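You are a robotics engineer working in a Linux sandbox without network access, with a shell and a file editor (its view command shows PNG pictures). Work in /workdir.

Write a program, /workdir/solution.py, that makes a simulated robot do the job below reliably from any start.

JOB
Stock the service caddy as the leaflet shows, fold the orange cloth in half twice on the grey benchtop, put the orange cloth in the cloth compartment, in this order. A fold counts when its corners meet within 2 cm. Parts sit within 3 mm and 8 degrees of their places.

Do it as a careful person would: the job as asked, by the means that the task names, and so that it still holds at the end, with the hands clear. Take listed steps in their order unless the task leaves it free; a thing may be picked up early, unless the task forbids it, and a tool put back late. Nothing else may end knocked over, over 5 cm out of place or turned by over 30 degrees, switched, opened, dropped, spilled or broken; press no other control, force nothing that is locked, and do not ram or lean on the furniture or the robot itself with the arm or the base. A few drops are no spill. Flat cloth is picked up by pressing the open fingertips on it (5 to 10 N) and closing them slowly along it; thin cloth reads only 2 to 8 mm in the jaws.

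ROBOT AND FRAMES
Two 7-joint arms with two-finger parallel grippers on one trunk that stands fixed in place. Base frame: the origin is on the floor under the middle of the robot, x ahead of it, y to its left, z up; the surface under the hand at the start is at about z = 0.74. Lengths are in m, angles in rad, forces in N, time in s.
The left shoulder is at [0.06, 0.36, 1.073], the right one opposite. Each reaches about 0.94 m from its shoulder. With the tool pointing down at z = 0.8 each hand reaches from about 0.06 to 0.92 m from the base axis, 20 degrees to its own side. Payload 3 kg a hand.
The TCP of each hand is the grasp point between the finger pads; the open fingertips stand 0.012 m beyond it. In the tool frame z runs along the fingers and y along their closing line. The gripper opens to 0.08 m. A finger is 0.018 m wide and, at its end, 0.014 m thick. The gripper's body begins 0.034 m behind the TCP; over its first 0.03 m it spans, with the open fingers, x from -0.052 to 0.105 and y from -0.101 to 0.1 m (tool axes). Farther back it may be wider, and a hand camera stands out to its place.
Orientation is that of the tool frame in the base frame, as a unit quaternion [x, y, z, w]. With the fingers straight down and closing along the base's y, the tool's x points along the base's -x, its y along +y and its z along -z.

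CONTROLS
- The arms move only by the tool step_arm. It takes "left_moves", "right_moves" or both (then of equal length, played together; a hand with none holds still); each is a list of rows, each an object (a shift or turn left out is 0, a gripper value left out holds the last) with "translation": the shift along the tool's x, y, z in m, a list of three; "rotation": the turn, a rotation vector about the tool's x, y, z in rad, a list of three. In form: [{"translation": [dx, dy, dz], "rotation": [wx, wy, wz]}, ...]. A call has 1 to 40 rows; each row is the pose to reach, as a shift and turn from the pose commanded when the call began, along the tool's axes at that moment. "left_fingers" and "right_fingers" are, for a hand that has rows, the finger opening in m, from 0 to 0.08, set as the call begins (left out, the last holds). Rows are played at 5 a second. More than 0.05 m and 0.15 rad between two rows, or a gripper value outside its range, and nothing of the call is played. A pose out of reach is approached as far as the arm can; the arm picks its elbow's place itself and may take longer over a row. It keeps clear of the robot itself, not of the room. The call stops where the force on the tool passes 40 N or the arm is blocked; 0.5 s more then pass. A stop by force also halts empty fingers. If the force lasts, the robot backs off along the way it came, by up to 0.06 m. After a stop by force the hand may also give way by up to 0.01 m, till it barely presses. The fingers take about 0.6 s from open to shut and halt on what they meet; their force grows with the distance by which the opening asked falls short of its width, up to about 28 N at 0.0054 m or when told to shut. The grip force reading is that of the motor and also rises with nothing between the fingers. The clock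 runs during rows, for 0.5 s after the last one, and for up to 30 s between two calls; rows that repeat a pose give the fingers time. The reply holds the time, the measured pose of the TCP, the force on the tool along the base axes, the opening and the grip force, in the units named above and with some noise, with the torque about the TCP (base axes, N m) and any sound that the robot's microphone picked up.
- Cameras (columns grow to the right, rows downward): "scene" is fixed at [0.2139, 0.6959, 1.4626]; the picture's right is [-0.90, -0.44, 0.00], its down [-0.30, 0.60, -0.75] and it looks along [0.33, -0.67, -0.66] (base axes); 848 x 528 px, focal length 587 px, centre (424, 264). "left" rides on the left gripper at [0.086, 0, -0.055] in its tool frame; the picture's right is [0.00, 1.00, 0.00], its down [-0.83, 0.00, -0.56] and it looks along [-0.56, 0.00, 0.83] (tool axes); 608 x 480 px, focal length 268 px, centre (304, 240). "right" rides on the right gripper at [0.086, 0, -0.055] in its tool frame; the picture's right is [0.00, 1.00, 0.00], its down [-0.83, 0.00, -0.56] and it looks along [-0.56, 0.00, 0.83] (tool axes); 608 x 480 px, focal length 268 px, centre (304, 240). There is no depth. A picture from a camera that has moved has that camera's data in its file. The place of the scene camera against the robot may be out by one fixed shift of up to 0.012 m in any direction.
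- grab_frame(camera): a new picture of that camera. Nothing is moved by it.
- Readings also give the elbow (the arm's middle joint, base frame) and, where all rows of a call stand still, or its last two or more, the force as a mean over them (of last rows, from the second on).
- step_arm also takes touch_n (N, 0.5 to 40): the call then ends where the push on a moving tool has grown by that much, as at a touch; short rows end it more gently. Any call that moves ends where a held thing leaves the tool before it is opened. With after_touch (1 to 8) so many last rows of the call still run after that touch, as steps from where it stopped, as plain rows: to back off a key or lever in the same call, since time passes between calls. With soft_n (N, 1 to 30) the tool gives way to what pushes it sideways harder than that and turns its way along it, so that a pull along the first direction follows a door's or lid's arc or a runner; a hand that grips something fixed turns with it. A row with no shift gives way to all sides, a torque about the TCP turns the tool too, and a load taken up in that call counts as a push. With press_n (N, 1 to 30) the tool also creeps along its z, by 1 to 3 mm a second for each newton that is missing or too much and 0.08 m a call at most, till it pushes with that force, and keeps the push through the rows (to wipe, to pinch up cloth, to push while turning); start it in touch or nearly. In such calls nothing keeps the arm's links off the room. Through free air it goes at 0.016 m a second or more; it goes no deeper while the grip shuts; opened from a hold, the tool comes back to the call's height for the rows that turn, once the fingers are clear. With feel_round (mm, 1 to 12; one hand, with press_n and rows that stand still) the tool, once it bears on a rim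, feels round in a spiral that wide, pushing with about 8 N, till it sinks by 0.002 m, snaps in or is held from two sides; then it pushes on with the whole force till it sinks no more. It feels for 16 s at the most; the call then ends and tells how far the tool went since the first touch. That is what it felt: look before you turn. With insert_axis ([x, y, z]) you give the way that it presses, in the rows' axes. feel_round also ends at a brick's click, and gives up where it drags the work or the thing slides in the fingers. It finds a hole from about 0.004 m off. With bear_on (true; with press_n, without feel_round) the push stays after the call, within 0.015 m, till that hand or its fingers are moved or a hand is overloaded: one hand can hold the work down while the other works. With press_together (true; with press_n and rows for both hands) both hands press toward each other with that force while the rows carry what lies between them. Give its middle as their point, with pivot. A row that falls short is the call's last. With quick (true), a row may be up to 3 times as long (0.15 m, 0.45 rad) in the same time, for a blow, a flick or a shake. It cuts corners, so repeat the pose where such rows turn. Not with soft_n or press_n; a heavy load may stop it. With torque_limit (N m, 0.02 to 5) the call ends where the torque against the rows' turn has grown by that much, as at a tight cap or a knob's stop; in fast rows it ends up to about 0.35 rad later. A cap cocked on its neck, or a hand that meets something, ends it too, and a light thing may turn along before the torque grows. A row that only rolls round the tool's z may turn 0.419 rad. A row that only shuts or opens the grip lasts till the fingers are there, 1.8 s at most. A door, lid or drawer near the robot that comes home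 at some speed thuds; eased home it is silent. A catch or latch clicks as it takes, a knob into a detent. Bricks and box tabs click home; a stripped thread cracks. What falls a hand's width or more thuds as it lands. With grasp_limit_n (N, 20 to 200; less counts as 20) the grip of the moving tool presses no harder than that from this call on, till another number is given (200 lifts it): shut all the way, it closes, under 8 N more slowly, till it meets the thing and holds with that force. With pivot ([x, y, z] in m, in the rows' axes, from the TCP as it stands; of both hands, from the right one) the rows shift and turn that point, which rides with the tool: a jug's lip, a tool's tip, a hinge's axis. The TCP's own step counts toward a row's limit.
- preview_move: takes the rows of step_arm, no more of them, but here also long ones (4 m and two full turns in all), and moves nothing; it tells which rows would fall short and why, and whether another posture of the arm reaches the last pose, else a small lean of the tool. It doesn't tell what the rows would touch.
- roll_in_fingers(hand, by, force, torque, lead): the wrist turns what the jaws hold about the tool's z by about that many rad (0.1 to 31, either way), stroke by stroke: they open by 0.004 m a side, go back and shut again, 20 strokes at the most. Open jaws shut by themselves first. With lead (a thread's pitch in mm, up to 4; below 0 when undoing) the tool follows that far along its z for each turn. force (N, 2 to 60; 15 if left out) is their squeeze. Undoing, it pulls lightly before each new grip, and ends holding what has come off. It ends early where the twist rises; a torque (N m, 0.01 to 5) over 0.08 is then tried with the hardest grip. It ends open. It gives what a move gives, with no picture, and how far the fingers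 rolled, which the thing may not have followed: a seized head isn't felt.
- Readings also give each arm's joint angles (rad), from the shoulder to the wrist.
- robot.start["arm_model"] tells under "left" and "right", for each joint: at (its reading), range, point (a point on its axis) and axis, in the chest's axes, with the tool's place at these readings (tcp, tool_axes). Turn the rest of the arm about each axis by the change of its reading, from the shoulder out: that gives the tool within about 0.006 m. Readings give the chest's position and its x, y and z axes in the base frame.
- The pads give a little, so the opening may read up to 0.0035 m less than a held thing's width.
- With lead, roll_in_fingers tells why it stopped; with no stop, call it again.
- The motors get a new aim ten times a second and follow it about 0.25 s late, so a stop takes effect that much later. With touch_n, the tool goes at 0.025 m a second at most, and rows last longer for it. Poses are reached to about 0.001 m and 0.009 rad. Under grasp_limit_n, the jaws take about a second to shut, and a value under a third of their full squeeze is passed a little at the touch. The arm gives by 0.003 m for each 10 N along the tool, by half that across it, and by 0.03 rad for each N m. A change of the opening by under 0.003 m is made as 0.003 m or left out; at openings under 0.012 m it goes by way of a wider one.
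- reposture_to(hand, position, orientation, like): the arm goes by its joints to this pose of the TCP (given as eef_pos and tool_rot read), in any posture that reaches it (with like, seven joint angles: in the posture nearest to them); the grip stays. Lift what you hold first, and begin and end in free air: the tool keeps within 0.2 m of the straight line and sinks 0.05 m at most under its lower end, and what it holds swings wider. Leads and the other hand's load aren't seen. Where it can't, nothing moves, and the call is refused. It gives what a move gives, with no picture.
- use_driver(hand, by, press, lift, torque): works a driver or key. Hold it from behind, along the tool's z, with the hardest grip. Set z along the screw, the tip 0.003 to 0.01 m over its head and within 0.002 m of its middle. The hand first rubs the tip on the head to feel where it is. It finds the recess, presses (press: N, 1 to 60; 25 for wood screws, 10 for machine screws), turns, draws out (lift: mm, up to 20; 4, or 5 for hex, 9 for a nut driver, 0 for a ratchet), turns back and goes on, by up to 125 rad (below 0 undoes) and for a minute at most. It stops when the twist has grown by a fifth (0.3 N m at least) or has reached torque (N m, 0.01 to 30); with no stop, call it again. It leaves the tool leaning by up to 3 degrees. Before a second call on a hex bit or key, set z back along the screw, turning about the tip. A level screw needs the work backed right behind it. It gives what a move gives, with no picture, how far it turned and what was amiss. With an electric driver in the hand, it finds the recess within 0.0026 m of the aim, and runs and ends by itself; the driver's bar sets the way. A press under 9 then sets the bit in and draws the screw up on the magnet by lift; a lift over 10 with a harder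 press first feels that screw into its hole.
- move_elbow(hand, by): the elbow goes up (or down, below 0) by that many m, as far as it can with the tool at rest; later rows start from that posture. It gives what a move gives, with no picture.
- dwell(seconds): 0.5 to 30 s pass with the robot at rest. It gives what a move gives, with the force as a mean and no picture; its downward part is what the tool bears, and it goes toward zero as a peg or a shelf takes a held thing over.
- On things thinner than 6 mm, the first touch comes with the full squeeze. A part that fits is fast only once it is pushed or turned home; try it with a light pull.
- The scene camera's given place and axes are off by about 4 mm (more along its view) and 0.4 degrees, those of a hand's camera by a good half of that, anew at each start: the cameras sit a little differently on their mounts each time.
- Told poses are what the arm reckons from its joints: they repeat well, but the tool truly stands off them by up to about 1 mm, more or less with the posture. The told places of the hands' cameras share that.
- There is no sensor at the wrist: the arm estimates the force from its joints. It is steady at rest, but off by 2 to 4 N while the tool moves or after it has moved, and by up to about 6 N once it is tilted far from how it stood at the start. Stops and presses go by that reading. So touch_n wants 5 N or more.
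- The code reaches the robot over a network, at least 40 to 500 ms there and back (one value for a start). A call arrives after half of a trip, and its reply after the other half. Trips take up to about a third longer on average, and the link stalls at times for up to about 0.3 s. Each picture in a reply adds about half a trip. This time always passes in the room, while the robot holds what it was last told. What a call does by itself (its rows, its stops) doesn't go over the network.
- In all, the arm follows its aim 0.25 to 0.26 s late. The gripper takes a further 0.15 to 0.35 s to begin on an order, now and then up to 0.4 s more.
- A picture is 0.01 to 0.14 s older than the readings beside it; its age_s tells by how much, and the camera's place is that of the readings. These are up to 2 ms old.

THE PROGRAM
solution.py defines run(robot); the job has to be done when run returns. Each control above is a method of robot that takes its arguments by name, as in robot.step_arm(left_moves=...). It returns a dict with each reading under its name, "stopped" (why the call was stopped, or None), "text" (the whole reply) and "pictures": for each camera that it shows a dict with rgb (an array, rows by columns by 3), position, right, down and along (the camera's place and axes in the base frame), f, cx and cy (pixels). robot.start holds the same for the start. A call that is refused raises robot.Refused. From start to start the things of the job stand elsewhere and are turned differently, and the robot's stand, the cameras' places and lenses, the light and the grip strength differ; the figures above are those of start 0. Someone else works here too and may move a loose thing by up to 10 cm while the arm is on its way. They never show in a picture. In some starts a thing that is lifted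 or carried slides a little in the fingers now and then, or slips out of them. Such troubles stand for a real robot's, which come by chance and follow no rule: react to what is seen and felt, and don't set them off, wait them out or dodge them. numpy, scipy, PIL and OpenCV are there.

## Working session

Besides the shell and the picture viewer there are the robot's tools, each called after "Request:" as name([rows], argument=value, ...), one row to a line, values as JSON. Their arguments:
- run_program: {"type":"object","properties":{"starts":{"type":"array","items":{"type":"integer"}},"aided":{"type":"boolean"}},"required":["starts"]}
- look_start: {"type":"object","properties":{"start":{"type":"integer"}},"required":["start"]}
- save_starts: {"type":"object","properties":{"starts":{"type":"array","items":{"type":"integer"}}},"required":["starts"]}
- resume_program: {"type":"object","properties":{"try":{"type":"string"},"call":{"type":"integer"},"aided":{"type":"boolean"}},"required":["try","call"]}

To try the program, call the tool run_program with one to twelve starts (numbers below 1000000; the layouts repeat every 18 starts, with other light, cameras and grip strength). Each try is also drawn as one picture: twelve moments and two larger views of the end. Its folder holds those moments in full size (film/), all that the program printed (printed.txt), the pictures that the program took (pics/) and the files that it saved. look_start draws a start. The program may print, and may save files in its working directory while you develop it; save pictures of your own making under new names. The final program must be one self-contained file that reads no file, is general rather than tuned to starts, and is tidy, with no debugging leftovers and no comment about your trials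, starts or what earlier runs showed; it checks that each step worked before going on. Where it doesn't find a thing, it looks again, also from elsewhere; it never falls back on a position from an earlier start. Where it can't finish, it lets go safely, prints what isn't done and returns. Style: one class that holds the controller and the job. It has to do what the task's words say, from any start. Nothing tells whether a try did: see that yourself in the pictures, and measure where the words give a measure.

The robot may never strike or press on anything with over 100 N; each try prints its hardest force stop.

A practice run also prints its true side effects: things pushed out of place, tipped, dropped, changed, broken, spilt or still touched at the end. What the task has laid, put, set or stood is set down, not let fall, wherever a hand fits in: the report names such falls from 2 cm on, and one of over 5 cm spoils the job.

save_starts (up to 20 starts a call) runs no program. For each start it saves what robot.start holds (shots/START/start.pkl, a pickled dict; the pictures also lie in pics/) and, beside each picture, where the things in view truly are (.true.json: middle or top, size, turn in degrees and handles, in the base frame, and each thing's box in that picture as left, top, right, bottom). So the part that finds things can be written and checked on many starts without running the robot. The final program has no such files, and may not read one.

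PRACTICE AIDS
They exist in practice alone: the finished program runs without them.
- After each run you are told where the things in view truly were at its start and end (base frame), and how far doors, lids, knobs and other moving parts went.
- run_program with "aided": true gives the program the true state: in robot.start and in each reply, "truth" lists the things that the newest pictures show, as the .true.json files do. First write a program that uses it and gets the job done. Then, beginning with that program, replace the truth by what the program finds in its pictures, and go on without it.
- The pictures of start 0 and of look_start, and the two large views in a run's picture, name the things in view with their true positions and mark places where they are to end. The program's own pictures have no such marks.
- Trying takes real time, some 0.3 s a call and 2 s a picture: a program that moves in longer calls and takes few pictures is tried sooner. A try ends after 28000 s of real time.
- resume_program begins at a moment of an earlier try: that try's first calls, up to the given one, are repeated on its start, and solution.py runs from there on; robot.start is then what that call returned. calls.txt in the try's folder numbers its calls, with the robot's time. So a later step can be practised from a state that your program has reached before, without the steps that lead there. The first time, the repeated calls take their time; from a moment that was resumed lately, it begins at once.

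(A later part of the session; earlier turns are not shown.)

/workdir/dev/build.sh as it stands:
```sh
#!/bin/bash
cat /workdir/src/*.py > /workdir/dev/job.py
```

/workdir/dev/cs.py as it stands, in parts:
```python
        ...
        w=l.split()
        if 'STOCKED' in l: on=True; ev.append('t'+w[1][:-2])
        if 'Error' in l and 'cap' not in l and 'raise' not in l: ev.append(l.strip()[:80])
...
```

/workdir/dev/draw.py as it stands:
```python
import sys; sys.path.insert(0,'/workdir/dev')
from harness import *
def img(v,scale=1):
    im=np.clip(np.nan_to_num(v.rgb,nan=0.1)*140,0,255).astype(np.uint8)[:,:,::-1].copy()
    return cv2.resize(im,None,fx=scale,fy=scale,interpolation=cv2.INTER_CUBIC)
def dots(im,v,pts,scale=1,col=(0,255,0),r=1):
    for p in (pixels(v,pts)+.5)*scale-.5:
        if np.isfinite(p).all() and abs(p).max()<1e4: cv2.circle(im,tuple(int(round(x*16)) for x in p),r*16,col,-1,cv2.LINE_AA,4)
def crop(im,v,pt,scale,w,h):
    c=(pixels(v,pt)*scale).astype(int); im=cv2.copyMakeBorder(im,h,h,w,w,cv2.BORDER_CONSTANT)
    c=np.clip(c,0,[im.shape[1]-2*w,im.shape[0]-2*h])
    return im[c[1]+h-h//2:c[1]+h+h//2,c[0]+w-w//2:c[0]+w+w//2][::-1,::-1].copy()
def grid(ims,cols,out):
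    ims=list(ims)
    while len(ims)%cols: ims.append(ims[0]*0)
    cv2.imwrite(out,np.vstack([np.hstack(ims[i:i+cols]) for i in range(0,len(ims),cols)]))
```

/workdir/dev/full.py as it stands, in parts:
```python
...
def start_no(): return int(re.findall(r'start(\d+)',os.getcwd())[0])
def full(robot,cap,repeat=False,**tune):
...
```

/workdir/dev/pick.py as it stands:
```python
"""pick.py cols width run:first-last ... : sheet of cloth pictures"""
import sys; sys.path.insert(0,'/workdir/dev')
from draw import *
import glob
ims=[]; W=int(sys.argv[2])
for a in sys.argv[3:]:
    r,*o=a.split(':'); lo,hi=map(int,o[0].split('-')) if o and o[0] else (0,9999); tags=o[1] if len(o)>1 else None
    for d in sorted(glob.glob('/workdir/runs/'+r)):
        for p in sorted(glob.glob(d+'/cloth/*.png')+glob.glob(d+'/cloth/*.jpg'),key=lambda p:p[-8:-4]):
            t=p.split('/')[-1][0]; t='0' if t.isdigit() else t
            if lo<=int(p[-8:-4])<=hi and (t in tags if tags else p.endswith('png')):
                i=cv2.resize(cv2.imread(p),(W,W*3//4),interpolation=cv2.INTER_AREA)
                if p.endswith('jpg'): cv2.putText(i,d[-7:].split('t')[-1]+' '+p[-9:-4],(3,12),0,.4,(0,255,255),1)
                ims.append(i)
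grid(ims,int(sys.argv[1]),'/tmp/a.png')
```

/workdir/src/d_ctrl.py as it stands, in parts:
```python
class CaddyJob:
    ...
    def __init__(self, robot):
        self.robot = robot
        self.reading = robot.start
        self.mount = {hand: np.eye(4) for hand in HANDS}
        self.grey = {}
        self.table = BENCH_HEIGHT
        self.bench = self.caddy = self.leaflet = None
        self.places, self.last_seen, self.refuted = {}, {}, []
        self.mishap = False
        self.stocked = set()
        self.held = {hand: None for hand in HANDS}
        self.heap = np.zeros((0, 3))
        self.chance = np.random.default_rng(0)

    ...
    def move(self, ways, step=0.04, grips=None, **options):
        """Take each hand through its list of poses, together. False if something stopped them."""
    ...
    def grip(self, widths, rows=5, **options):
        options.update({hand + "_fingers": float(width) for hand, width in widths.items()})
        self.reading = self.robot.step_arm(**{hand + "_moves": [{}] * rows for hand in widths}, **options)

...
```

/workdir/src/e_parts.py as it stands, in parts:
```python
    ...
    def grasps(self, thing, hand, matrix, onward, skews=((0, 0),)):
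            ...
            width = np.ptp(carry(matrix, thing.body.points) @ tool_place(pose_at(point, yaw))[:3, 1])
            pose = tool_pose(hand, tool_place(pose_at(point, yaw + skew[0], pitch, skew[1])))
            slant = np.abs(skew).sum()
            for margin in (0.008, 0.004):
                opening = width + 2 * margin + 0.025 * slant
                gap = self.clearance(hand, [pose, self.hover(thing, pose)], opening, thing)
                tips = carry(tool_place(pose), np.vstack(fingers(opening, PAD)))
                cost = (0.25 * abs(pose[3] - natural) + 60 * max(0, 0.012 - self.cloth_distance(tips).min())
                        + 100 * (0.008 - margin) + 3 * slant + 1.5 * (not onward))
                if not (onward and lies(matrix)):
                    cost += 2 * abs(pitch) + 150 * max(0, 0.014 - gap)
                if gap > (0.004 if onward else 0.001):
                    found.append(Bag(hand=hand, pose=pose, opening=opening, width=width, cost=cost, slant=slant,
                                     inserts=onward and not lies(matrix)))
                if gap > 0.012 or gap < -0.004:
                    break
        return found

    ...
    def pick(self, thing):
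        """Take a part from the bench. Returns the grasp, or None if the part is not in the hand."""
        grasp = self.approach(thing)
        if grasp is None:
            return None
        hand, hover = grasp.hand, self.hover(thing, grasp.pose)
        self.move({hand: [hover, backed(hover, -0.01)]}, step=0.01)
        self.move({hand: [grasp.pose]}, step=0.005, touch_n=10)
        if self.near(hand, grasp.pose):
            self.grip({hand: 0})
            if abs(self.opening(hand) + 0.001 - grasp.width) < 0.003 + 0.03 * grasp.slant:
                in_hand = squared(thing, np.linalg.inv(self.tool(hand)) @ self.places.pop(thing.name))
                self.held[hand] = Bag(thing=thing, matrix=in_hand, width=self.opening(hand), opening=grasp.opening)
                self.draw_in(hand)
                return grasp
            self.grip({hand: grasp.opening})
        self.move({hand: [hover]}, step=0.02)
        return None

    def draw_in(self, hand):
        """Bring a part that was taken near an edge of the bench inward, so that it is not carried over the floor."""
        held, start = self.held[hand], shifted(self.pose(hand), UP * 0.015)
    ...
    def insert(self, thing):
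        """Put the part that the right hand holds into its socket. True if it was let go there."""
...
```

View /tmp/a.png

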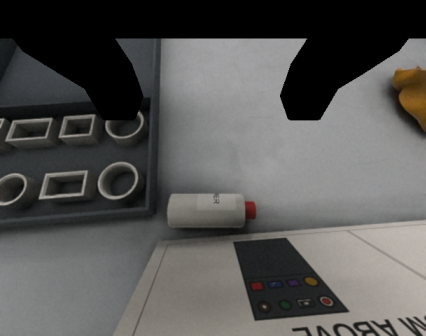

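```bash
cd /workdir; python - <<'EOF'
p='src/e_parts.py'; s=open(p).read()
s=s.replace('''                        + 100 * (0.008 - margin) + 3 * slant + 1.5 * (not onward))
''','''                        + 100 * (0.008 - margin) + 3 * slant + 1.5 * (not onward)
                        + 3 * sum((np.abs(pose - other) < [0.01] * 3 + [0.15] * 3).all() for other in self.barred))
''')
s=s.replace('''            self.grip({hand: grasp.opening})
        self.move({hand: [hover]}, step=0.02)
        return None
''','''            self.grip({hand: grasp.opening})
        else:
            self.barred.append(grasp.pose)
        self.move({hand: [hover]}, step=0.02)
        return None
''')
open(p,'w').write(s)
p='src/d_ctrl.py'; s=open(p).read()
s=s.replace("self.places, self.last_seen, self.refuted = {}, {}, []","self.places, self.last_seen, self.refuted, self.barred = {}, {}, [], []")
open(p,'w').write(s)
EOF
sh dev/build.sh; cat > solution.py <<'EOF'
import sys
sys.path.insert(0, '/workdir/dev')
from full import *
def run(robot):
    full(robot,1000,True,**(dict(side=.03,flap=.014) if start_no()%2 else {}))
EOF
```

```text
(no output)
```

Request:
run_program(starts=[18,19,20,21,22,23,24,25,26,27,28,30], aided=true)

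```text
start 18: the program ran to its end; ended at 745 s after 465 calls; force stops 2, the hardest at 40 N; side effects: wiper on the floor; picture: runs/047_start18/film.png
truly, at the start (base frame, m): white cleaner bottle middle [0.739, 0.281, 0.776], turned -87.0 degrees; black battery pack middle [0.481, 0.227, 0.769], turned -85.0 degrees; green screw tube middle [0.579, 0.274, 0.769], turned -154.0 degrees; brown oil bottle middle [0.428, 0.224, 0.77], turned -32.0 degrees; yellow grease pot middle [0.646, 0.204, 0.76], turned 83.0 degrees; purple fuse box middle [0.45, 0.021, 0.76], turned -17.0 degrees; blue servo tester middle [0.528, 0.068, 0.767], turned 132.0 degrees; red horn box middle [0.642, 0.092, 0.761], turned 133.0 degrees; orange cloth middle [0.563, -0.093, 0.757], its own corners [[0.652, -0.069, 0.741], [0.584, -0.128, 0.74], [0.512, -0.116, 0.777], [0.596, -0.026, 0.746]], 22% lying open; grey benchtop top [0.643, -0.075, 0.74], turned -90.0 degrees; cloth compartment top [0.496, -0.353, 0.744], turned -90.0 degrees; service caddy middle [0.555, -0.353, 0.752], turned -90.0 degrees; service caddy leaflet middle [0.8, -0.012, 0.873], turned -92.0 degrees; door lever middle [0.972, 0.562, 1.021], turned to -0.0 degrees (shut 0.0, open 40.0)
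truly, at the end (base frame, m): white cleaner bottle middle [0.683, -0.282, 0.78], turned -26.0 degrees; black battery pack middle [0.683, -0.329, 0.773], turned -89.0 degrees; green screw tube middle [0.684, -0.376, 0.773], turned -106.0 degrees; brown oil bottle middle [0.683, -0.423, 0.774], turned 23.0 degrees; yellow grease pot middle [0.621, -0.282, 0.764], turned 89.0 degrees; purple fuse box middle [0.622, -0.329, 0.764], turned 90.0 degrees; blue servo tester middle [0.621, -0.376, 0.771], turned -89.0 degrees; red horn box middle [0.622, -0.423, 0.765], turned -90.0 degrees; orange cloth middle [0.329, -0.085, 0.017], its own corners [[0.405, -0.17, 0.001], [0.312, -0.106, 0.0], [0.244, 0.054, 0.008], [0.331, -0.157, 0.033]], 26% lying open; grey benchtop top [0.643, -0.075, 0.74], turned -90.0 degrees; cloth compartment top [0.496, -0.353, 0.744], turned -90.0 degrees; service caddy leaflet middle [0.8, -0.012, 0.873], turned -92.0 degrees; service caddy middle [0.555, -0.353, 0.752], turned -90.0 degrees
truly, parts that move: door lever turns from 0 (shut) to 40 (open) degrees: -0 at the start, -0 to -0 on the way, -0 at the end
EXC RuntimeError('the cloth could not be folded and stowed')

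start 19: the program ran to its end; ended at 1000 s after 425 calls; force stops 3, the hardest at 40 N; side effects: none; picture: runs/047_start19/film.png
truly, at the start (base frame, m): white cleaner bottle middle [0.459, 0.33, 0.776], turned 22.0 degrees; black battery pack middle [0.608, 0.089, 0.769], turned -7.0 degrees; green screw tube middle [0.844, 0.235, 0.769], turned 165.0 degrees; brown oil bottle middle [0.642, 0.3, 0.77], turned 80.0 degrees; yellow grease pot middle [0.79, 0.235, 0.76], turned -88.0 degrees; purple fuse box middle [0.491, 0.055, 0.76], turned -73.0 degrees; blue servo tester middle [0.677, 0.07, 0.767], turned -146.0 degrees; red horn box middle [0.649, 0.13, 0.761], turned -15.0 degrees; orange cloth middle [0.601, -0.024, 0.759], its own corners [[0.705, -0.006, 0.743], [0.648, -0.066, 0.741], [0.545, -0.014, 0.741], [0.658, 0.035, 0.756]], 24% lying open; grey benchtop top [0.693, -0.075, 0.74], turned -90.0 degrees; cloth compartment top [0.546, -0.353, 0.744], turned -90.0 degrees; service caddy middle [0.605, -0.353, 0.752], turned -90.0 degrees; service caddy leaflet middle [0.879, -0.039, 0.873], turned -91.0 degrees
truly, at the end (base frame, m): white cleaner bottle middle [0.734, -0.283, 0.78], turned 71.0 degrees; black battery pack middle [0.734, -0.33, 0.773], turned 90.0 degrees; green screw tube middle [0.733, -0.377, 0.773], turned -114.0 degrees; brown oil bottle middle [0.734, -0.423, 0.774], turned 127.0 degrees; yellow grease pot middle [0.672, -0.283, 0.764], turned -80.0 degrees; purple fuse box middle [0.671, -0.33, 0.764], turned -90.0 degrees; blue servo tester middle [0.672, -0.377, 0.771], turned -90.0 degrees; red horn box middle [0.672, -0.424, 0.765], turned 90.0 degrees; orange cloth middle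 [0.669, -0.009, 0.747], its own corners [[0.69, 0.162, 0.753], [0.695, -0.081, 0.744], [0.486, -0.107, 0.741], [0.714, -0.041, 0.777]], 41% lying open; grey benchtop top [0.693, -0.075, 0.74], turned -90.0 degrees; service caddy middle [0.606, -0.353, 0.752], turned -90.0 degrees; service caddy leaflet middle [0.879, -0.039, 0.873], turned -91.0 degrees
truly, parts that move: door lever turns from 0 (shut) to 40 (open) degrees: -0 at the start, -0 to -0 on the way, -0 at the end
EXC TimeoutError('cap')

start 20: the program ran to its end; ended at 1001 s after 437 calls; force stops 1, the hardest at 40 N; side effects: wiper is still touched; picture: runs/047_start20/film.png
truly, at the start (base frame, m): white cleaner bottle middle [0.696, 0.245, 0.776], turned 138.0 degrees; black battery pack middle [0.511, 0.242, 0.769], turned 169.0 degrees; green screw tube middle [0.355, 0.042, 0.769], turned -119.0 degrees; brown oil bottle middle [0.385, 0.148, 0.77], turned 63.0 degrees; yellow grease pot middle [0.623, 0.245, 0.76], turned 83.0 degrees; purple fuse box middle [0.318, 0.204, 0.76], turned 102.0 degrees; blue servo tester middle [0.418, 0.062, 0.767], turned 125.0 degrees; red horn box middle [0.446, 0.188, 0.761], turned 44.0 degrees; orange cloth middle [0.41, -0.131, 0.758], its own corners [[0.507, -0.075, 0.741], [0.454, -0.155, 0.741], [0.361, -0.137, 0.765], [0.436, -0.07, 0.761]], 23% lying open; grey benchtop top [0.542, -0.125, 0.74], turned -90.0 degrees; cloth compartment top [0.396, -0.403, 0.744], turned -90.0 degrees; service caddy leaflet middle [0.652, -0.067, 0.873], turned -91.0 degrees; service caddy middle [0.455, -0.403, 0.752], turned -90.0 degrees
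truly, at the end (base frame, m): black battery pack middle [0.582, -0.38, 0.773], turned -90.0 degrees; green screw tube middle [0.583, -0.427, 0.773], turned -61.0 degrees; brown oil bottle middle [0.583, -0.475, 0.774], turned 121.0 degrees; orange cloth middle [0.411, 0.006, 0.745], its own corners [[0.437, -0.13, 0.743], [0.445, 0.153, 0.742], [0.316, 0.131, 0.75], [0.337, -0.141, 0.74]], 57% lying open; grey benchtop top [0.542, -0.125, 0.74], turned -90.0 degrees; service caddy middle [0.455, -0.404, 0.752], turned -90.0 degrees; service caddy leaflet middle [0.652, -0.067, 0.873], turned -91.0 degrees
truly, parts that move: door lever turns from 0 (shut) to 40 (open) degrees: -0 at the start, -0 to -0 on the way, -0 at the end
EXC TimeoutError('cap')

start 21: the program ran to its end; ended at 1003 s after 443 calls; force stops 1, the hardest at 40 N; side effects: none; picture: runs/047_start21/film.png
truly, at the start (base frame, m): white cleaner bottle middle [0.561, 0.076, 0.776], turned -81.0 degrees; black battery pack middle [0.639, 0.124, 0.769], turned -73.0 degrees; green screw tube middle [0.499, 0.112, 0.769], turned -136.0 degrees; brown oil bottle middle [0.42, 0.155, 0.77], turned 130.0 degrees; yellow grease pot middle [0.674, 0.217, 0.76], turned 134.0 degrees; purple fuse box middle [0.406, 0.246, 0.76], turned 25.0 degrees; blue servo tester middle [0.403, -0.012, 0.767], turned 49.0 degrees; red horn box middle [0.558, 0.161, 0.761], turned -144.0 degrees; orange cloth middle [0.413, -0.062, 0.762], its own corners [[0.515, -0.057, 0.741], [0.438, -0.114, 0.741], [0.381, -0.102, 0.741], [0.415, 0.014, 0.746]], 24% lying open; grey benchtop top [0.593, -0.125, 0.74], turned -90.0 degrees; cloth compartment top [0.446, -0.403, 0.744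], turned -90.0 degrees; service caddy middle [0.505, -0.403, 0.752], turned -90.0 degrees; service caddy leaflet middle [0.777, -0.063, 0.873], turned -92.0 degrees
truly, at the end (base frame, m): white cleaner bottle middle [0.634, -0.333, 0.78], turned -16.0 degrees; black battery pack middle [0.634, -0.38, 0.773], turned -91.0 degrees; green screw tube middle [0.634, -0.427, 0.773], turned -74.0 degrees; brown oil bottle middle [0.634, -0.474, 0.774], turned -172.0 degrees; yellow grease pot middle [0.571, -0.333, 0.764], turned 117.0 degrees; purple fuse box middle [0.572, -0.38, 0.764], turned 90.0 degrees; blue servo tester middle [0.572, -0.427, 0.771], turned 90.0 degrees; red horn box middle [0.572, -0.474, 0.765], turned -90.0 degrees; orange cloth middle [0.512, 0.022, 0.746], its own corners [[0.395, 0.166, 0.741], [0.586, 0.12, 0.786], [0.58, -0.115, 0.743], [0.364, -0.107, 0.741]], 73% lying open; grey benchtop top [0.593, -0.125, 0.74], turned -90.0 degrees; service caddy middle [0.506, -0.404, 0.752], turned -90.0 degrees; service caddy leaflet middle [0.777, -0.063, 0.873], turned -92.0 degrees
EXC TimeoutError('cap')

start 22: the program ran to its end; ended at 1004 s after 429 calls; force stops 5, the hardest at 40 N; side effects: wiper is still touched; picture: runs/047_start22/film.png
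truly, at the start (base frame, m): white cleaner bottle middle [0.388, 0.097, 0.776], turned 80.0 degrees; black battery pack middle [0.663, 0.199, 0.769], turned 95.0 degrees; green screw tube middle [0.312, 0.223, 0.769], turned 31.0 degrees; brown oil bottle middle [0.49, 0.187, 0.77], turned -139.0 degrees; yellow grease pot middle [0.513, 0.105, 0.76], turned -59.0 degrees; purple fuse box middle [0.456, 0.128, 0.76], turned 144.0 degrees; blue servo tester middle [0.264, 0.255, 0.767], turned -75.0 degrees; red horn box middle [0.6, 0.226, 0.761], turned -58.0 degrees; orange cloth middle [0.364, -0.044, 0.758], its own corners [[0.476, -0.007, 0.741], [0.392, -0.078, 0.741], [0.278, -0.062, 0.741], [0.428, -0.013, 0.767]], 25% lying open; grey benchtop top [0.543, -0.125, 0.74], turned -90.0 degrees; cloth compartment top [0.396, -0.403, 0.744], turned -90.0 degrees; service caddy middle [0.455, -0.403, 0.752], turned -90.0 degrees; service caddy leaflet middle [0.729, -0.082, 0.873], turned -91.0 degrees
truly, at the end (base frame, m): white cleaner bottle middle [0.583, -0.334, 0.78], turned 137.0 degrees; black battery pack middle [0.584, -0.38, 0.773], turned -91.0 degrees; green screw tube middle [0.583, -0.428, 0.773], turned 97.0 degrees; brown oil bottle middle [0.583, -0.475, 0.774], turned -80.0 degrees; yellow grease pot middle [0.522, -0.333, 0.764], turned -42.0 degrees; purple fuse box middle [0.522, -0.38, 0.764], turned -90.0 degrees; blue servo tester middle [0.521, -0.427, 0.771], turned -90.0 degrees; red horn box middle [0.521, -0.475, 0.765], turned -90.0 degrees; orange cloth middle [0.42, -0.025, 0.963], its own corners [[0.395, 0.115, 1.061], [0.372, -0.101, 1.012], [0.412, -0.134, 0.838], [0.456, 0.071, 0.819]], 18% lying open; grey benchtop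 top [0.543, -0.125, 0.74], turned -90.0 degrees; cloth compartment top [0.396, -0.403, 0.744], turned -90.0 degrees; service caddy leaflet middle [0.729, -0.082, 0.873], turned -91.0 degrees
truly, parts that move: door lever turns from 0 (shut) to 40 (open) degrees: -0 at the start, -0 to -0 on the way, -0 at the end
EXC TimeoutError('cap')

start 23: the program ran to its end; ended at 1002 s after 464 calls; force stops 6, the hardest at 41 N; side effects: wiper is still touched; picture: runs/047_start23/film.png
truly, at the start (base frame, m): white cleaner bottle middle [0.373, 0.054, 0.776], turned 152.0 degrees; black battery pack middle [0.698, 0.254, 0.769], turned 89.0 degrees; green screw tube middle [0.532, 0.179, 0.769], turned 71.0 degrees; brown oil bottle middle [0.423, 0.228, 0.77], turned -49.0 degrees; yellow grease pot middle [0.301, 0.086, 0.76], turned -54.0 degrees; purple fuse box middle [0.304, 0.007, 0.76], turned -100.0 degrees; blue servo tester middle [0.498, 0.258, 0.767], turned 123.0 degrees; red horn box middle [0.452, 0.111, 0.761], turned -155.0 degrees; orange cloth middle [0.389, -0.144, 0.761], its own corners [[0.489, -0.13, 0.741], [0.423, -0.193, 0.741], [0.333, -0.155, 0.743], [0.438, -0.104, 0.76]], 21% lying open; grey benchtop top [0.543, -0.125, 0.74], turned -90.0 degrees; cloth compartment top [0.396, -0.403, 0.744], turned -90.0 degrees; service caddy leaflet middle [0.698, 0.0, 0.873], turned -88.0 degrees; service caddy middle [0.455, -0.403, 0.752], turned -90.0 degrees
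truly, at the end (base frame, m): white cleaner bottle middle [0.583, -0.331, 0.78], turned -149.0 degrees; black battery pack middle [0.584, -0.378, 0.773], turned 90.0 degrees; green screw tube middle [0.584, -0.424, 0.773], turned 140.0 degrees; brown oil bottle middle [0.584, -0.473, 0.774], turned 6.0 degrees; yellow grease pot middle [0.522, -0.331, 0.764], turned -46.0 degrees; purple fuse box middle [0.521, -0.378, 0.764], turned -90.0 degrees; blue servo tester middle [0.522, -0.425, 0.771], turned 90.0 degrees; red horn box middle [0.522, -0.472, 0.765], turned -89.0 degrees; orange cloth middle [0.389, 0.176, 0.743], its own corners [[0.334, 0.024, 0.743], [0.322, 0.316, 0.74], [0.315, 0.315, 0.754], [0.345, 0.04, 0.742]], 47% lying open; grey benchtop top [0.543, -0.125, 0.74], turned -90.0 degrees; cloth compartment top [0.396, -0.402, 0.744], turned -90.0 degrees; service caddy middle [0.456, -0.402, 0.752], turned -90.0 degrees; teal t-shirt middle [0.455, -0.771, 0.779], its own corners (two of the hem, then the upper outer ends) [[0.451, -0.852, 0.746], [0.433, -0.776, 0.745], [0.554, -0.754, 0.745], [0.382, -0.832, 0.747]], the middle of its top edge [0.508, -0.679, 0.746], 17% lying open; white basket middle [0.465, -0.78, 0.78], turned 0.0 degrees
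truly, parts that move: door lever turns from 0 (shut) to 40 (open) degrees: -0 at the start, -0 to -0 on the way, -0 at the end
EXC TimeoutError('cap')

start 24: the program ran to its end; ended at 1000 s after 438 calls; force stops 2, the hardest at 40 N; side effects: wiper is still touched; picture: runs/047_start24/film.png
truly, at the start (base frame, m): white cleaner bottle middle [0.643, -0.035, 0.776], turned 77.0 degrees; black battery pack middle [0.466, 0.133, 0.769], turned 58.0 degrees; green screw tube middle [0.551, 0.044, 0.769], turned -47.0 degrees; brown oil bottle middle [0.506, 0.009, 0.77], turned -7.0 degrees; yellow grease pot middle [0.687, 0.175, 0.76], turned 49.0 degrees; purple fuse box middle [0.628, 0.077, 0.76], turned -109.0 degrees; blue servo tester middle [0.448, -0.029, 0.767], turned -96.0 degrees; red horn box middle [0.581, 0.217, 0.761], turned 116.0 degrees; orange cloth middle [0.523, -0.141, 0.76], its own corners [[0.621, -0.098, 0.746], [0.566, -0.177, 0.741], [0.461, -0.163, 0.748], [0.514, -0.081, 0.743]], 22% lying open; grey benchtop top [0.642, -0.125, 0.74], turned -90.0 degrees; cloth compartment top [0.496, -0.403, 0.744], turned -90.0 degrees; service caddy middle [0.555, -0.403, 0.752], turned -90.0 degrees; service caddy leaflet middle [0.828, -0.076, 0.873], turned -89.0 degrees
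truly, at the end (base frame, m): white cleaner bottle middle [0.685, -0.336, 0.78], turned 149.0 degrees; black battery pack middle [0.683, -0.382, 0.773], turned 90.0 degrees; green screw tube middle [0.684, -0.429, 0.773], turned 19.0 degrees; brown oil bottle middle [0.683, -0.477, 0.774], turned 60.0 degrees; yellow grease pot middle [0.622, -0.334, 0.764], turned 54.0 degrees; purple fuse box middle [0.621, -0.382, 0.764], turned -90.0 degrees; blue servo tester middle [0.622, -0.429, 0.771], turned -89.0 degrees; red horn box middle [0.621, -0.476, 0.765], turned 90.0 degrees; orange cloth middle [0.554, 0.006, 0.745], its own corners [[0.455, 0.139, 0.743], [0.43, -0.121, 0.74], [0.614, -0.125, 0.745], [0.634, 0.147, 0.742]], 70% lying open; grey benchtop top [0.642, -0.125, 0.74], turned -90.0 degrees; service caddy middle [0.556, -0.405, 0.752], turned -90.0 degrees; service caddy leaflet middle [0.828, -0.076, 0.873], turned -89.0 degrees
EXC TimeoutError('cap')

start 25: the program ran to its end; ended at 1002 s after 447 calls; force stops 1, the hardest at 40 N; side effects: wiper is still touched; picture: runs/047_start25/film.png
truly, at the start (base frame, m): white cleaner bottle middle [0.544, 0.141, 0.776], turned 91.0 degrees; black battery pack middle [0.34, 0.174, 0.769], turned 34.0 degrees; green screw tube middle [0.463, 0.168, 0.769], turned 12.0 degrees; brown oil bottle middle [0.491, 0.241, 0.77], turned 160.0 degrees; yellow grease pot middle [0.566, 0.256, 0.76], turned 63.0 degrees; purple fuse box middle [0.63, 0.268, 0.76], turned 173.0 degrees; blue servo tester middle [0.597, 0.03, 0.767], turned 50.0 degrees; red horn box middle [0.483, 0.051, 0.761], turned 25.0 degrees; orange cloth middle [0.487, -0.084, 0.757], its own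 corners [[0.58, -0.037, 0.741], [0.505, -0.125, 0.741], [0.444, -0.105, 0.77], [0.529, 0.005, 0.741]], 23% lying open; grey benchtop top [0.592, -0.075, 0.74], turned -90.0 degrees; cloth compartment top [0.446, -0.353, 0.744], turned -90.0 degrees; service caddy middle [0.505, -0.353, 0.752], turned -90.0 degrees; service caddy leaflet middle [0.742, -0.017, 0.873], turned -89.0 degrees
truly, at the end (base frame, m): white cleaner bottle middle [0.633, -0.282, 0.78], turned 153.0 degrees; black battery pack middle [0.634, -0.329, 0.773], turned 90.0 degrees; green screw tube middle [0.633, -0.376, 0.773], turned 71.0 degrees; brown oil bottle middle [0.633, -0.423, 0.774], turned -142.0 degrees; yellow grease pot middle [0.571, -0.283, 0.764], turned 76.0 degrees; purple fuse box middle [0.571, -0.329, 0.764], turned -90.0 degrees; blue servo tester middle [0.571, -0.376, 0.771], turned 90.0 degrees; red horn box middle [0.572, -0.424, 0.765], turned 90.0 degrees; orange cloth middle [0.462, 0.01, 1.031], its own corners [[0.449, 0.223, 1.083], [0.464, 0.005, 0.924], [0.425, -0.163, 1.073], [0.479, 0.002, 0.914]], 11% lying open; grey benchtop top [0.592, -0.075, 0.74], turned -90.0 degrees; cloth compartment top [0.446, -0.353, 0.744], turned -90.0 degrees; service caddy middle [0.505, -0.353, 0.752], turned -90.0 degrees; service caddy leaflet middle [0.742, -0.017, 0.873], turned -89.0 degrees
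EXC TimeoutError('cap')

start 26: the program ran to its end; ended at 1001 s after 439 calls; force stops 0; side effects: none; picture: runs/047_start26/film.png
truly, at the start (base frame, m): white cleaner bottle middle [0.349, 0.187, 0.776], turned -163.0 degrees; black battery pack middle [0.477, 0.224, 0.769], turned 84.0 degrees; green screw tube middle [0.716, 0.253, 0.769], turned -35.0 degrees; brown oil bottle middle [0.488, 0.121, 0.77], turned 13.0 degrees; yellow grease pot middle [0.616, 0.216, 0.76], turned 4.0 degrees; purple fuse box middle [0.385, -0.053, 0.76], turned 64.0 degrees; blue servo tester middle [0.406, 0.164, 0.767], turned 138.0 degrees; red horn box middle [0.404, 0.086, 0.761], turned 24.0 degrees; orange cloth middle [0.437, -0.129, 0.756], its own corners [[0.524, -0.053, 0.742], [0.505, -0.136, 0.741], [0.381, -0.175, 0.741], [0.327, -0.089, 0.741]], 29% lying open; grey benchtop top [0.593, -0.125, 0.74], turned -90.0 degrees; cloth compartment top [0.446, -0.403, 0.744], turned -90.0 degrees; service caddy leaflet middle [0.722, -0.073, 0.873], turned -91.0 degrees; service caddy middle [0.505, -0.403, 0.752], turned -90.0 degrees
truly, at the end (base frame, m): white cleaner bottle middle [0.634, -0.335, 0.78], turned -96.0 degrees; black battery pack middle [0.633, -0.382, 0.773], turned 90.0 degrees; green screw tube middle [0.632, -0.429, 0.773], turned 43.0 degrees; brown oil bottle middle [0.632, -0.476, 0.774], turned 75.0 degrees; yellow grease pot middle [0.571, -0.334, 0.764], turned 10.0 degrees; purple fuse box middle [0.571, -0.381, 0.764], turned 90.0 degrees; blue servo tester middle [0.57, -0.429, 0.771], turned -90.0 degrees; red horn box middle [0.57, -0.476, 0.765], turned 90.0 degrees; orange cloth middle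 [0.574, -0.016, 0.755], its own corners [[0.572, 0.018, 0.773], [0.58, -0.062, 0.744], [0.539, 0.143, 0.741], [0.499, 0.021, 0.756]], 23% lying open; grey benchtop top [0.593, -0.125, 0.74], turned -90.0 degrees; cloth compartment top [0.445, -0.404, 0.744], turned -90.0 degrees; service caddy leaflet middle [0.722, -0.073, 0.873], turned -91.0 degrees; service caddy middle [0.505, -0.404, 0.752], turned -90.0 degrees; teal t-shirt middle [0.505, -0.771, 0.779], its own corners (two of the hem, then the upper outer ends) [[0.501, -0.852, 0.746], [0.483, -0.776, 0.745], [0.604, -0.754, 0.745], [0.432, -0.832, 0.747]], the middle of its top edge [0.558, -0.679, 0.746], 17% lying open; white basket middle [0.515, -0.78, 0.78], turned 0.0 degrees
EXC TimeoutError('cap')

start 27: the program ran to its end; ended at 1001 s after 440 calls; force stops 1, the hardest at 40 N; side effects: none; picture: runs/047_start27/film.png
truly, at the start (base frame, m): white cleaner bottle middle [0.611, 0.02, 0.776], turned -142.0 degrees; black battery pack middle [0.64, 0.179, 0.769], turned 154.0 degrees; green screw tube middle [0.432, -0.033, 0.769], turned 119.0 degrees; brown oil bottle middle [0.414, 0.152, 0.77], turned -61.0 degrees; yellow grease pot middle [0.458, 0.079, 0.76], turned 15.0 degrees; purple fuse box middle [0.526, 0.234, 0.76], turned 18.0 degrees; blue servo tester middle [0.529, 0.036, 0.767], turned -172.0 degrees; red horn box middle [0.87, 0.243, 0.761], turned 116.0 degrees; orange cloth middle [0.471, -0.148, 0.756], its own corners [[0.539, -0.084, 0.741], [0.495, -0.191, 0.741], [0.434, -0.198, 0.774], [0.505, -0.083, 0.743]], 23% lying open; grey benchtop top [0.643, -0.125, 0.74], turned -90.0 degrees; cloth compartment top [0.496, -0.403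, 0.744], turned -90.0 degrees; service caddy middle [0.555, -0.403, 0.752], turned -90.0 degrees; service caddy leaflet middle [0.836, -0.016, 0.873], turned -90.0 degrees; teal t-shirt middle [0.555, -0.771, 0.779], its own corners (two of the hem, then the upper outer ends) [[0.551, -0.851, 0.746], [0.533, -0.776, 0.745], [0.654, -0.754, 0.745], [0.482, -0.832, 0.747]], the middle of its top edge [0.608, -0.679, 0.746], 17% lying open; white basket middle [0.565, -0.78, 0.78], turned 0.0 degrees
truly, at the end (base frame, m): orange cloth middle [0.56, -0.006, 0.744], its own corners [[0.435, -0.164, 0.741], [0.64, -0.12, 0.756], [0.635, 0.136, 0.752], [0.419, 0.128, 0.741]], 76% lying open; grey benchtop top [0.643, -0.125, 0.74], turned -90.0 degrees; service caddy middle [0.555, -0.403, 0.752], turned -90.0 degrees; service caddy leaflet middle [0.836, -0.016, 0.873], turned -90.0 degrees
EXC TimeoutError('cap')

start 28: the program ran to its end; ended at 1003 s after 464 calls; force stops 5, the hardest at 40 N; side effects: none; picture: runs/047_start28/film.png
truly, at the start (base frame, m): white cleaner bottle middle [0.418, 0.068, 0.776], turned -57.0 degrees; black battery pack middle [0.577, 0.17, 0.769], turned -145.0 degrees; green screw tube middle [0.313, 0.154, 0.769], turned -126.0 degrees; brown oil bottle middle [0.678, 0.138, 0.77], turned 38.0 degrees; yellow grease pot middle [0.59, 0.093, 0.76], turned -32.0 degrees; purple fuse box middle [0.56, -0.02, 0.76], turned -122.0 degrees; blue servo tester middle [0.338, -0.058, 0.767], turned 153.0 degrees; red horn box middle [0.49, 0.117, 0.761], turned 26.0 degrees; orange cloth middle [0.378, -0.168, 0.762], its own corners [[0.452, -0.082, 0.741], [0.427, -0.194, 0.741], [0.329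, -0.185, 0.743], [0.379, -0.097, 0.751]], 21% lying open; grey benchtop top [0.543, -0.175, 0.74], turned -90.0 degrees; cloth compartment top [0.396, -0.453, 0.744], turned -90.0 degrees; service caddy middle [0.455, -0.453, 0.752], turned -90.0 degrees; service caddy leaflet middle [0.736, -0.137, 0.873], turned -89.0 degrees
truly, at the end (base frame, m): white cleaner bottle middle [0.584, -0.383, 0.78], turned 2.0 degrees; black battery pack middle [0.584, -0.43, 0.773], turned -90.0 degrees; green screw tube middle [0.583, -0.477, 0.773], turned -74.0 degrees; brown oil bottle middle [0.584, -0.524, 0.774], turned 96.0 degrees; yellow grease pot middle [0.521, -0.383, 0.764], turned 19.0 degrees; purple fuse box middle [0.522, -0.429, 0.764], turned -90.0 degrees; blue servo tester middle [0.522, -0.476, 0.771], turned -91.0 degrees; red horn box middle [0.522, -0.524, 0.765], turned 90.0 degrees; orange cloth middle [0.456, 0.026, 0.75], its own corners [[0.334, 0.056, 0.741], [0.381, 0.1, 0.741], [0.492, -0.111, 0.743], [0.517, -0.093, 0.741]], 35% lying open; grey benchtop top [0.543, -0.175, 0.74], turned -90.0 degrees; cloth compartment top [0.396, -0.453, 0.744], turned -90.0 degrees; service caddy leaflet middle [0.736, -0.137, 0.873], turned -89.0 degrees; service caddy middle [0.456, -0.453, 0.752], turned -90.0 degrees
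truly, parts that move: door lever turns from 0 (shut) to 40 (open) degrees: -0 at the start, -0 to -0 on the way, -0 at the end
EXC TimeoutError('cap')

start 30: the program ran to its end; ended at 1003 s after 441 calls; force stops 3, the hardest at 40 N; side effects: wiper is still touched; picture: runs/047_start30/film.png
truly, at the start (base frame, m): white cleaner bottle middle [0.38, 0.059, 0.776], turned 60.0 degrees; black battery pack middle [0.579, 0.038, 0.769], turned 19.0 degrees; green screw tube middle [0.327, 0.048, 0.769], turned 25.0 degrees; brown oil bottle middle [0.337, -0.136, 0.77], turned -127.0 degrees; yellow grease pot middle [0.705, 0.097, 0.76], turned -39.0 degrees; purple fuse box middle [0.455, 0.07, 0.76], turned 64.0 degrees; blue servo tester middle [0.364, -0.023, 0.767], turned -97.0 degrees; red horn box middle [0.589, 0.17, 0.761], turned -106.0 degrees; orange cloth middle [0.467, -0.157, 0.76], its own corners [[0.568, -0.166, 0.742], [0.515, -0.214, 0.741], [0.386, -0.186, 0.741], [0.484, -0.073, 0.741]], 24% lying open; grey benchtop top [0.542, -0.225, 0.74], turned -90.0 degrees; cloth compartment top [0.396, -0.503, 0.744], turned -90.0 degrees; service caddy middle [0.455, -0.503, 0.752], turned -90.0 degrees; service caddy leaflet middle [0.736, -0.191, 0.873], turned -91.0 degrees
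truly, at the end (base frame, m): white cleaner bottle middle [0.583, -0.432, 0.78], turned 119.0 degrees; black battery pack middle [0.583, -0.479, 0.773], turned 90.0 degrees; green screw tube middle [0.582, -0.526, 0.773], turned 81.0 degrees; brown oil bottle middle [0.583, -0.573, 0.774], turned -58.0 degrees; yellow grease pot middle [0.52, -0.432, 0.764], turned -12.0 degrees; purple fuse box middle [0.521, -0.479, 0.764], turned 90.0 degrees; blue servo tester middle [0.521, -0.527, 0.771], turned -90.0 degrees; red horn box middle [0.521, -0.574, 0.765], turned -90.0 degrees; orange cloth middle [0.39, -0.061, 0.749], its own corners [[0.366, -0.254, 0.746], [0.374, -0.139, 0.753], [0.415, 0.136, 0.748], [0.455, -0.067, 0.743]], 38% lying open; grey benchtop top [0.542, -0.225, 0.74], turned -90.0 degrees; cloth compartment top [0.395, -0.503, 0.744], turned -90.0 degrees; service caddy middle [0.455, -0.503, 0.752], turned -90.0 degrees; service caddy leaflet middle [0.736, -0.191, 0.873], turned -91.0 degrees
truly, parts that move: door lever turns from 0 (shut) to 40 (open) degrees: -0 at the start, -0 to -0 on the way, -0 at the end
EXC TimeoutError('cap')
```

```bash
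cd /workdir; sed -i "s/if 'STOCKED' in l: on=True/if w[2:3]==['STOCKED']: on=True/" dev/cs.py; python dev/cs.py '047_*' | sed 's/#//g'
```

```text
18: t331 |176:.22 T |188:.48 E s370 |204:.32 E w0 s204 |230:.31 T w358! |243:.43 E w371! s369 |260:.36 E SLIP s274 |276:.26 |279:.26 |282:.26 |285:.26 |288:.26 |291:.26 |294:.26 |297:.26 |300:.26 |303:.26 |306:.26 |309:.26 |312:.26 |315:.26 |318:.26 |321:.26 |324:.26 |327:.26 |330:.26 |333:.26 |336:.26 |339:.26 |342:.26 |345:.26 |348:.26 |351:.26 |354:.26 |357:.26 |360:.26 |363:.26 |366:.26 |369:.26 |372:.26 |375:.26 |378:.26 |381:.26 |384:.26 |387:.26 |390:.26 |393:.26 |396:.26 |399:.26 |402:.26 |405:.26 |408:.26 |411:.26 |414:.26 |417:.26 |420:.26 |423:.26 |426:.26 |429:.26 |432:.26 |435:.26 |438:.26 |441:.26 |444:.26 |447:.26 |450:.26 |453:.26 |456:.26 |459:.26 |462:.26 |465:.26 RuntimeError: the cloth could not be folded and stowed T744
19: t340 |191:.24 T |203:.3 E s369 |219:.32 E s352 |235:.32 T w99! |248:.44 E s225 |264:.86 H s239 tr:5,1/263 |283:.5 E s219 |299:.77 H s234 tr:0,1/267 |318:.51 E nohang |332:.14 T w99 |344:.25 E s262 |360:.26 E w76 s367 |376:.27 T |388:.27 E s368 |404:.37 E w23! s220 |421:.41 T STOP T1000
20: t290 |164:.23 T |176:.46 E s293 |192:.58 H s269 tr:12,6/275 |211:.53 E w3 s212 |232:.68 H STOP s266 tr:2,1/284 j4 s275 tr:6,1/281 j26 m65,-16 t2 |257:.46 F1 [[-11,0,26],[4,-8,1]] + leaf 11 |273:.24 F2 [[5,13,1],[17,15,27],[9,24,33]] d26/42 + w85 STOWED - [[-60,12,0],[-67,28,6],[-76,38,19]] d85/87 out 2 |299:.26 T |311:.22 E s168 |328:.25 E s160 |344:.33 T |356:.39 E s363 |373:.23 E s227 |389:.59 H s268 tr:6,2/287 j25 m69,-3 t3 |408:.44 F1 [[0,-2,7],[-16,6,2]] - E s248 |430:.63 H T1001
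21: t360 |205:.18 T |217:.34 E w74 w66 s296 |233:.26 T |245:.26 E w104 SLIP s259 |261:.28 E w48 s276 |277:.29 T |289:.25 E w64 w91! s315 |306:.31 E s236 |322:.83 H s234 tr:1,8/276 j-6 s243 tr:2,7/283 j20 m59,-31 t1 |347:.49 F1 [[-10,-9,1],[20,13,4]] + leaf 7 nofold_again |357:.49 H s244 tr:x,x/227 |376:.27 E s256 |393:.39 E s196 |410:.6 E s210 |426:.81 E s230 |442:.73 E T1003
22: t318 |172:.25 T |184:.44 E s236 |200:.85 H s266 tr:6,2/291 j25 m57,-2 t-1 |219:.52 F1 [[-15,9,14],[-14,10,0]] + leaf 17 |235:.26 F2 [[-16,9,0],[1,6,14],[-10,6,30]] d18/32 + STOWED - [[-6,12,2],[5,54,4],[-10,28,17]] d54/54 out 5 |261:.28 T |273:.26 E s137 |290:.27 E s188 |306:.43 T |318:.32 E w0 w53 s299 |339:.56 E w92 s243 |356:.65 E s168 |372:.66 H s254 tr:5,2/264 |391:.51 E STOP w0! w19! s218 |415:.78 E STOP w197! w9 T1004
23: t490 |270:.21 T |282:.35 E w21! s369 |299:.37 E w0 s242 |325:.42 T |337:.3 E w256! nohang |352:.18 T w27! |365:.34 E s306 |381:.38 E s231 |397:.77 E STOP s248 |413:.74 E w0 STOP w21! s191 |435:.74 H s234 tr:4,1/287 j20 m78,-6 t2 |454:.46 F1 [[-6,1,13],[-11,-16,1]] + leaf 15 T1002
24: t265 |164:.22 T |176:.4 E w22! s370 |193:.5 E w232! w0 s231 |215:.71 H s273 tr:7,1/270 j22 m72,9 t-3 |234:.48 F1 [[-9,-2,18],[-1,5,0]] - E w85 s215 |256:.31 E w63 s262 |272:.3 T |284:.26 E s267 |301:.18 T |313:.41 E w47 s256 |329:.66 H SLIP s306 |345:.27 T |357:.39 E s233 |373:.74 H SLIP s320 |389:.34 T |401:.33 E s224 |417:.41 E s232 |433:.73 H T1000
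25: t256 |158:.23 T |170:.33 E s210 |186:.36 E w0 s204 |207:.73 H s239 tr:2,3/281 j15 m69,-8 t2 |226:.47 F1 [[0,-4,12],[-5,-10,1]] + leaf 10 |243:.25 F2 [[-4,-8,1],[-10,4,9],[-2,-1,14]] d13/16 + STOWED - [[-9,29,0],[-14,10,0],[-5,1,1]] d30/30 out 0 |269:.28 T |281:.24 E w62 s208 |297:.43 E s230 |314:.57 E s368 |330:.28 T w22! |343:.31 E s283 |359:.6 H s224 tr:11,1/254 |378:.5 E s203 |394:.69 E s198 |410:.64 E s162 |426:.46 T |438:.33 E s359 T1002
26: t280 |166:.29 T |178:.38 E s322 |194:.32 E w0 s223 |215:.71 H s266 tr:7,2/274 |234:.51 E w0 s223 |255:.74 E w2 s201 |276:.7 H s258 tr:9,12/278 |295:.59 E w0 SLIP s219 |317:.72 E s261 |333:.69 H s261 tr:10,2/279 |352:.48 E nohang |366:.2 T |378:.44 E nohang |392:.18 T |404:.2 E s224 |420:.55 E s223 |437:.23 T T1001
27: t280 |166:.23 T w79 |178:.42 E s311 |194:.57 E s245 |210:.78 H s226 tr:7,5/283 j25 m60,4 t-2 |229:.49 F1 [[6,2,16],[14,-2,10]] - E s228 |251:.45 E s254 |267:.34 T |279:.33 E s294 |295:.71 E w104 s215 |311:.79 H s232 tr:2,6/288 j24 m64,-2 t0 |330:.49 F1 [[11,2,2],[-6,14,6]] + leaf 19 |346:.25 F2 [[-4,4,6],[-3,11,32],[-4,13,33]] d14/36 + STOWED - [[-25,-18,4],[-15,26,8],[-9,24,18]] d45/47 out 1 |372:.27 T |384:.25 E s199 |401:.27 E w22! s224 |418:.69 E w0 s229 |439:.76 H T1001
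28: t247 |150:.21 T |162:.37 E s336 |178:.39 E w22! s226 |195:.79 H s276 tr:8,7/277 j13 s277 tr:9,6/267 |221:.49 E w0! w0! nopinch |237:.47 T |249:.39 E s186 STOP |266:.35 T |278:.39 E s370 |295:.56 E s237 |311:.76 H s279 tr:8,1/273 j23 m71,4 t1 |330:.44 F1 [[0,30,26],[-6,5,0]] - E s254 |353:.55 E s217 |369:.56 E s226 |385:.91 H w24! s274 tr:1,8/283 j14 s277 tr:2,8/286 j19 m62,-17 t2 |412:.5 F1 [[-21,-2,12],[5,-8,1]] + leaf 12 |428:.26 F2 [[6,-9,1],[-3,-5,6],[19,-5,17]] d22/26 + STOWED - [[-19,5,0],[5,41,3],[-32,19,8]] d43/43 out -0 |454:.3 T T1003
30: t270 |153:.24 T |166:.4 E s300 |182:.51 E w0 SLIP s244 |203:.28 T |215:.5 E w0 w97 s370 |236:.46 E s231 |252:.84 H s278 tr:1,1/287 j14 m57,-14 t3 |271:.49 F1 [[-2,3,5],[0,10,1]] + leaf 12 |288:.26 F2 [[-3,9,4],[-11,11,8],[-1,13,24]] d16/27 + STOWED + [[13,32,0],[1,-4,0],[10,36,4]] d41/41 out 2 |317:.29 T |329:.4 E s368 |345:.55 E s228 |361:.72 H s276 tr:9,2/262 |381:.5 E STOP s208 |397:.63 E w0 w0 SLIP nohang |421:.57 T |433:.4 E w218! STOP T1002
```

```bash
cd /workdir; python dev/pick.py 6 220 047_start22:215-262:abcde 047_start25:222-270:abcde 047_start30:268-318:abcde 047_start27:326-373:abcde
```

```text
(no output)
```

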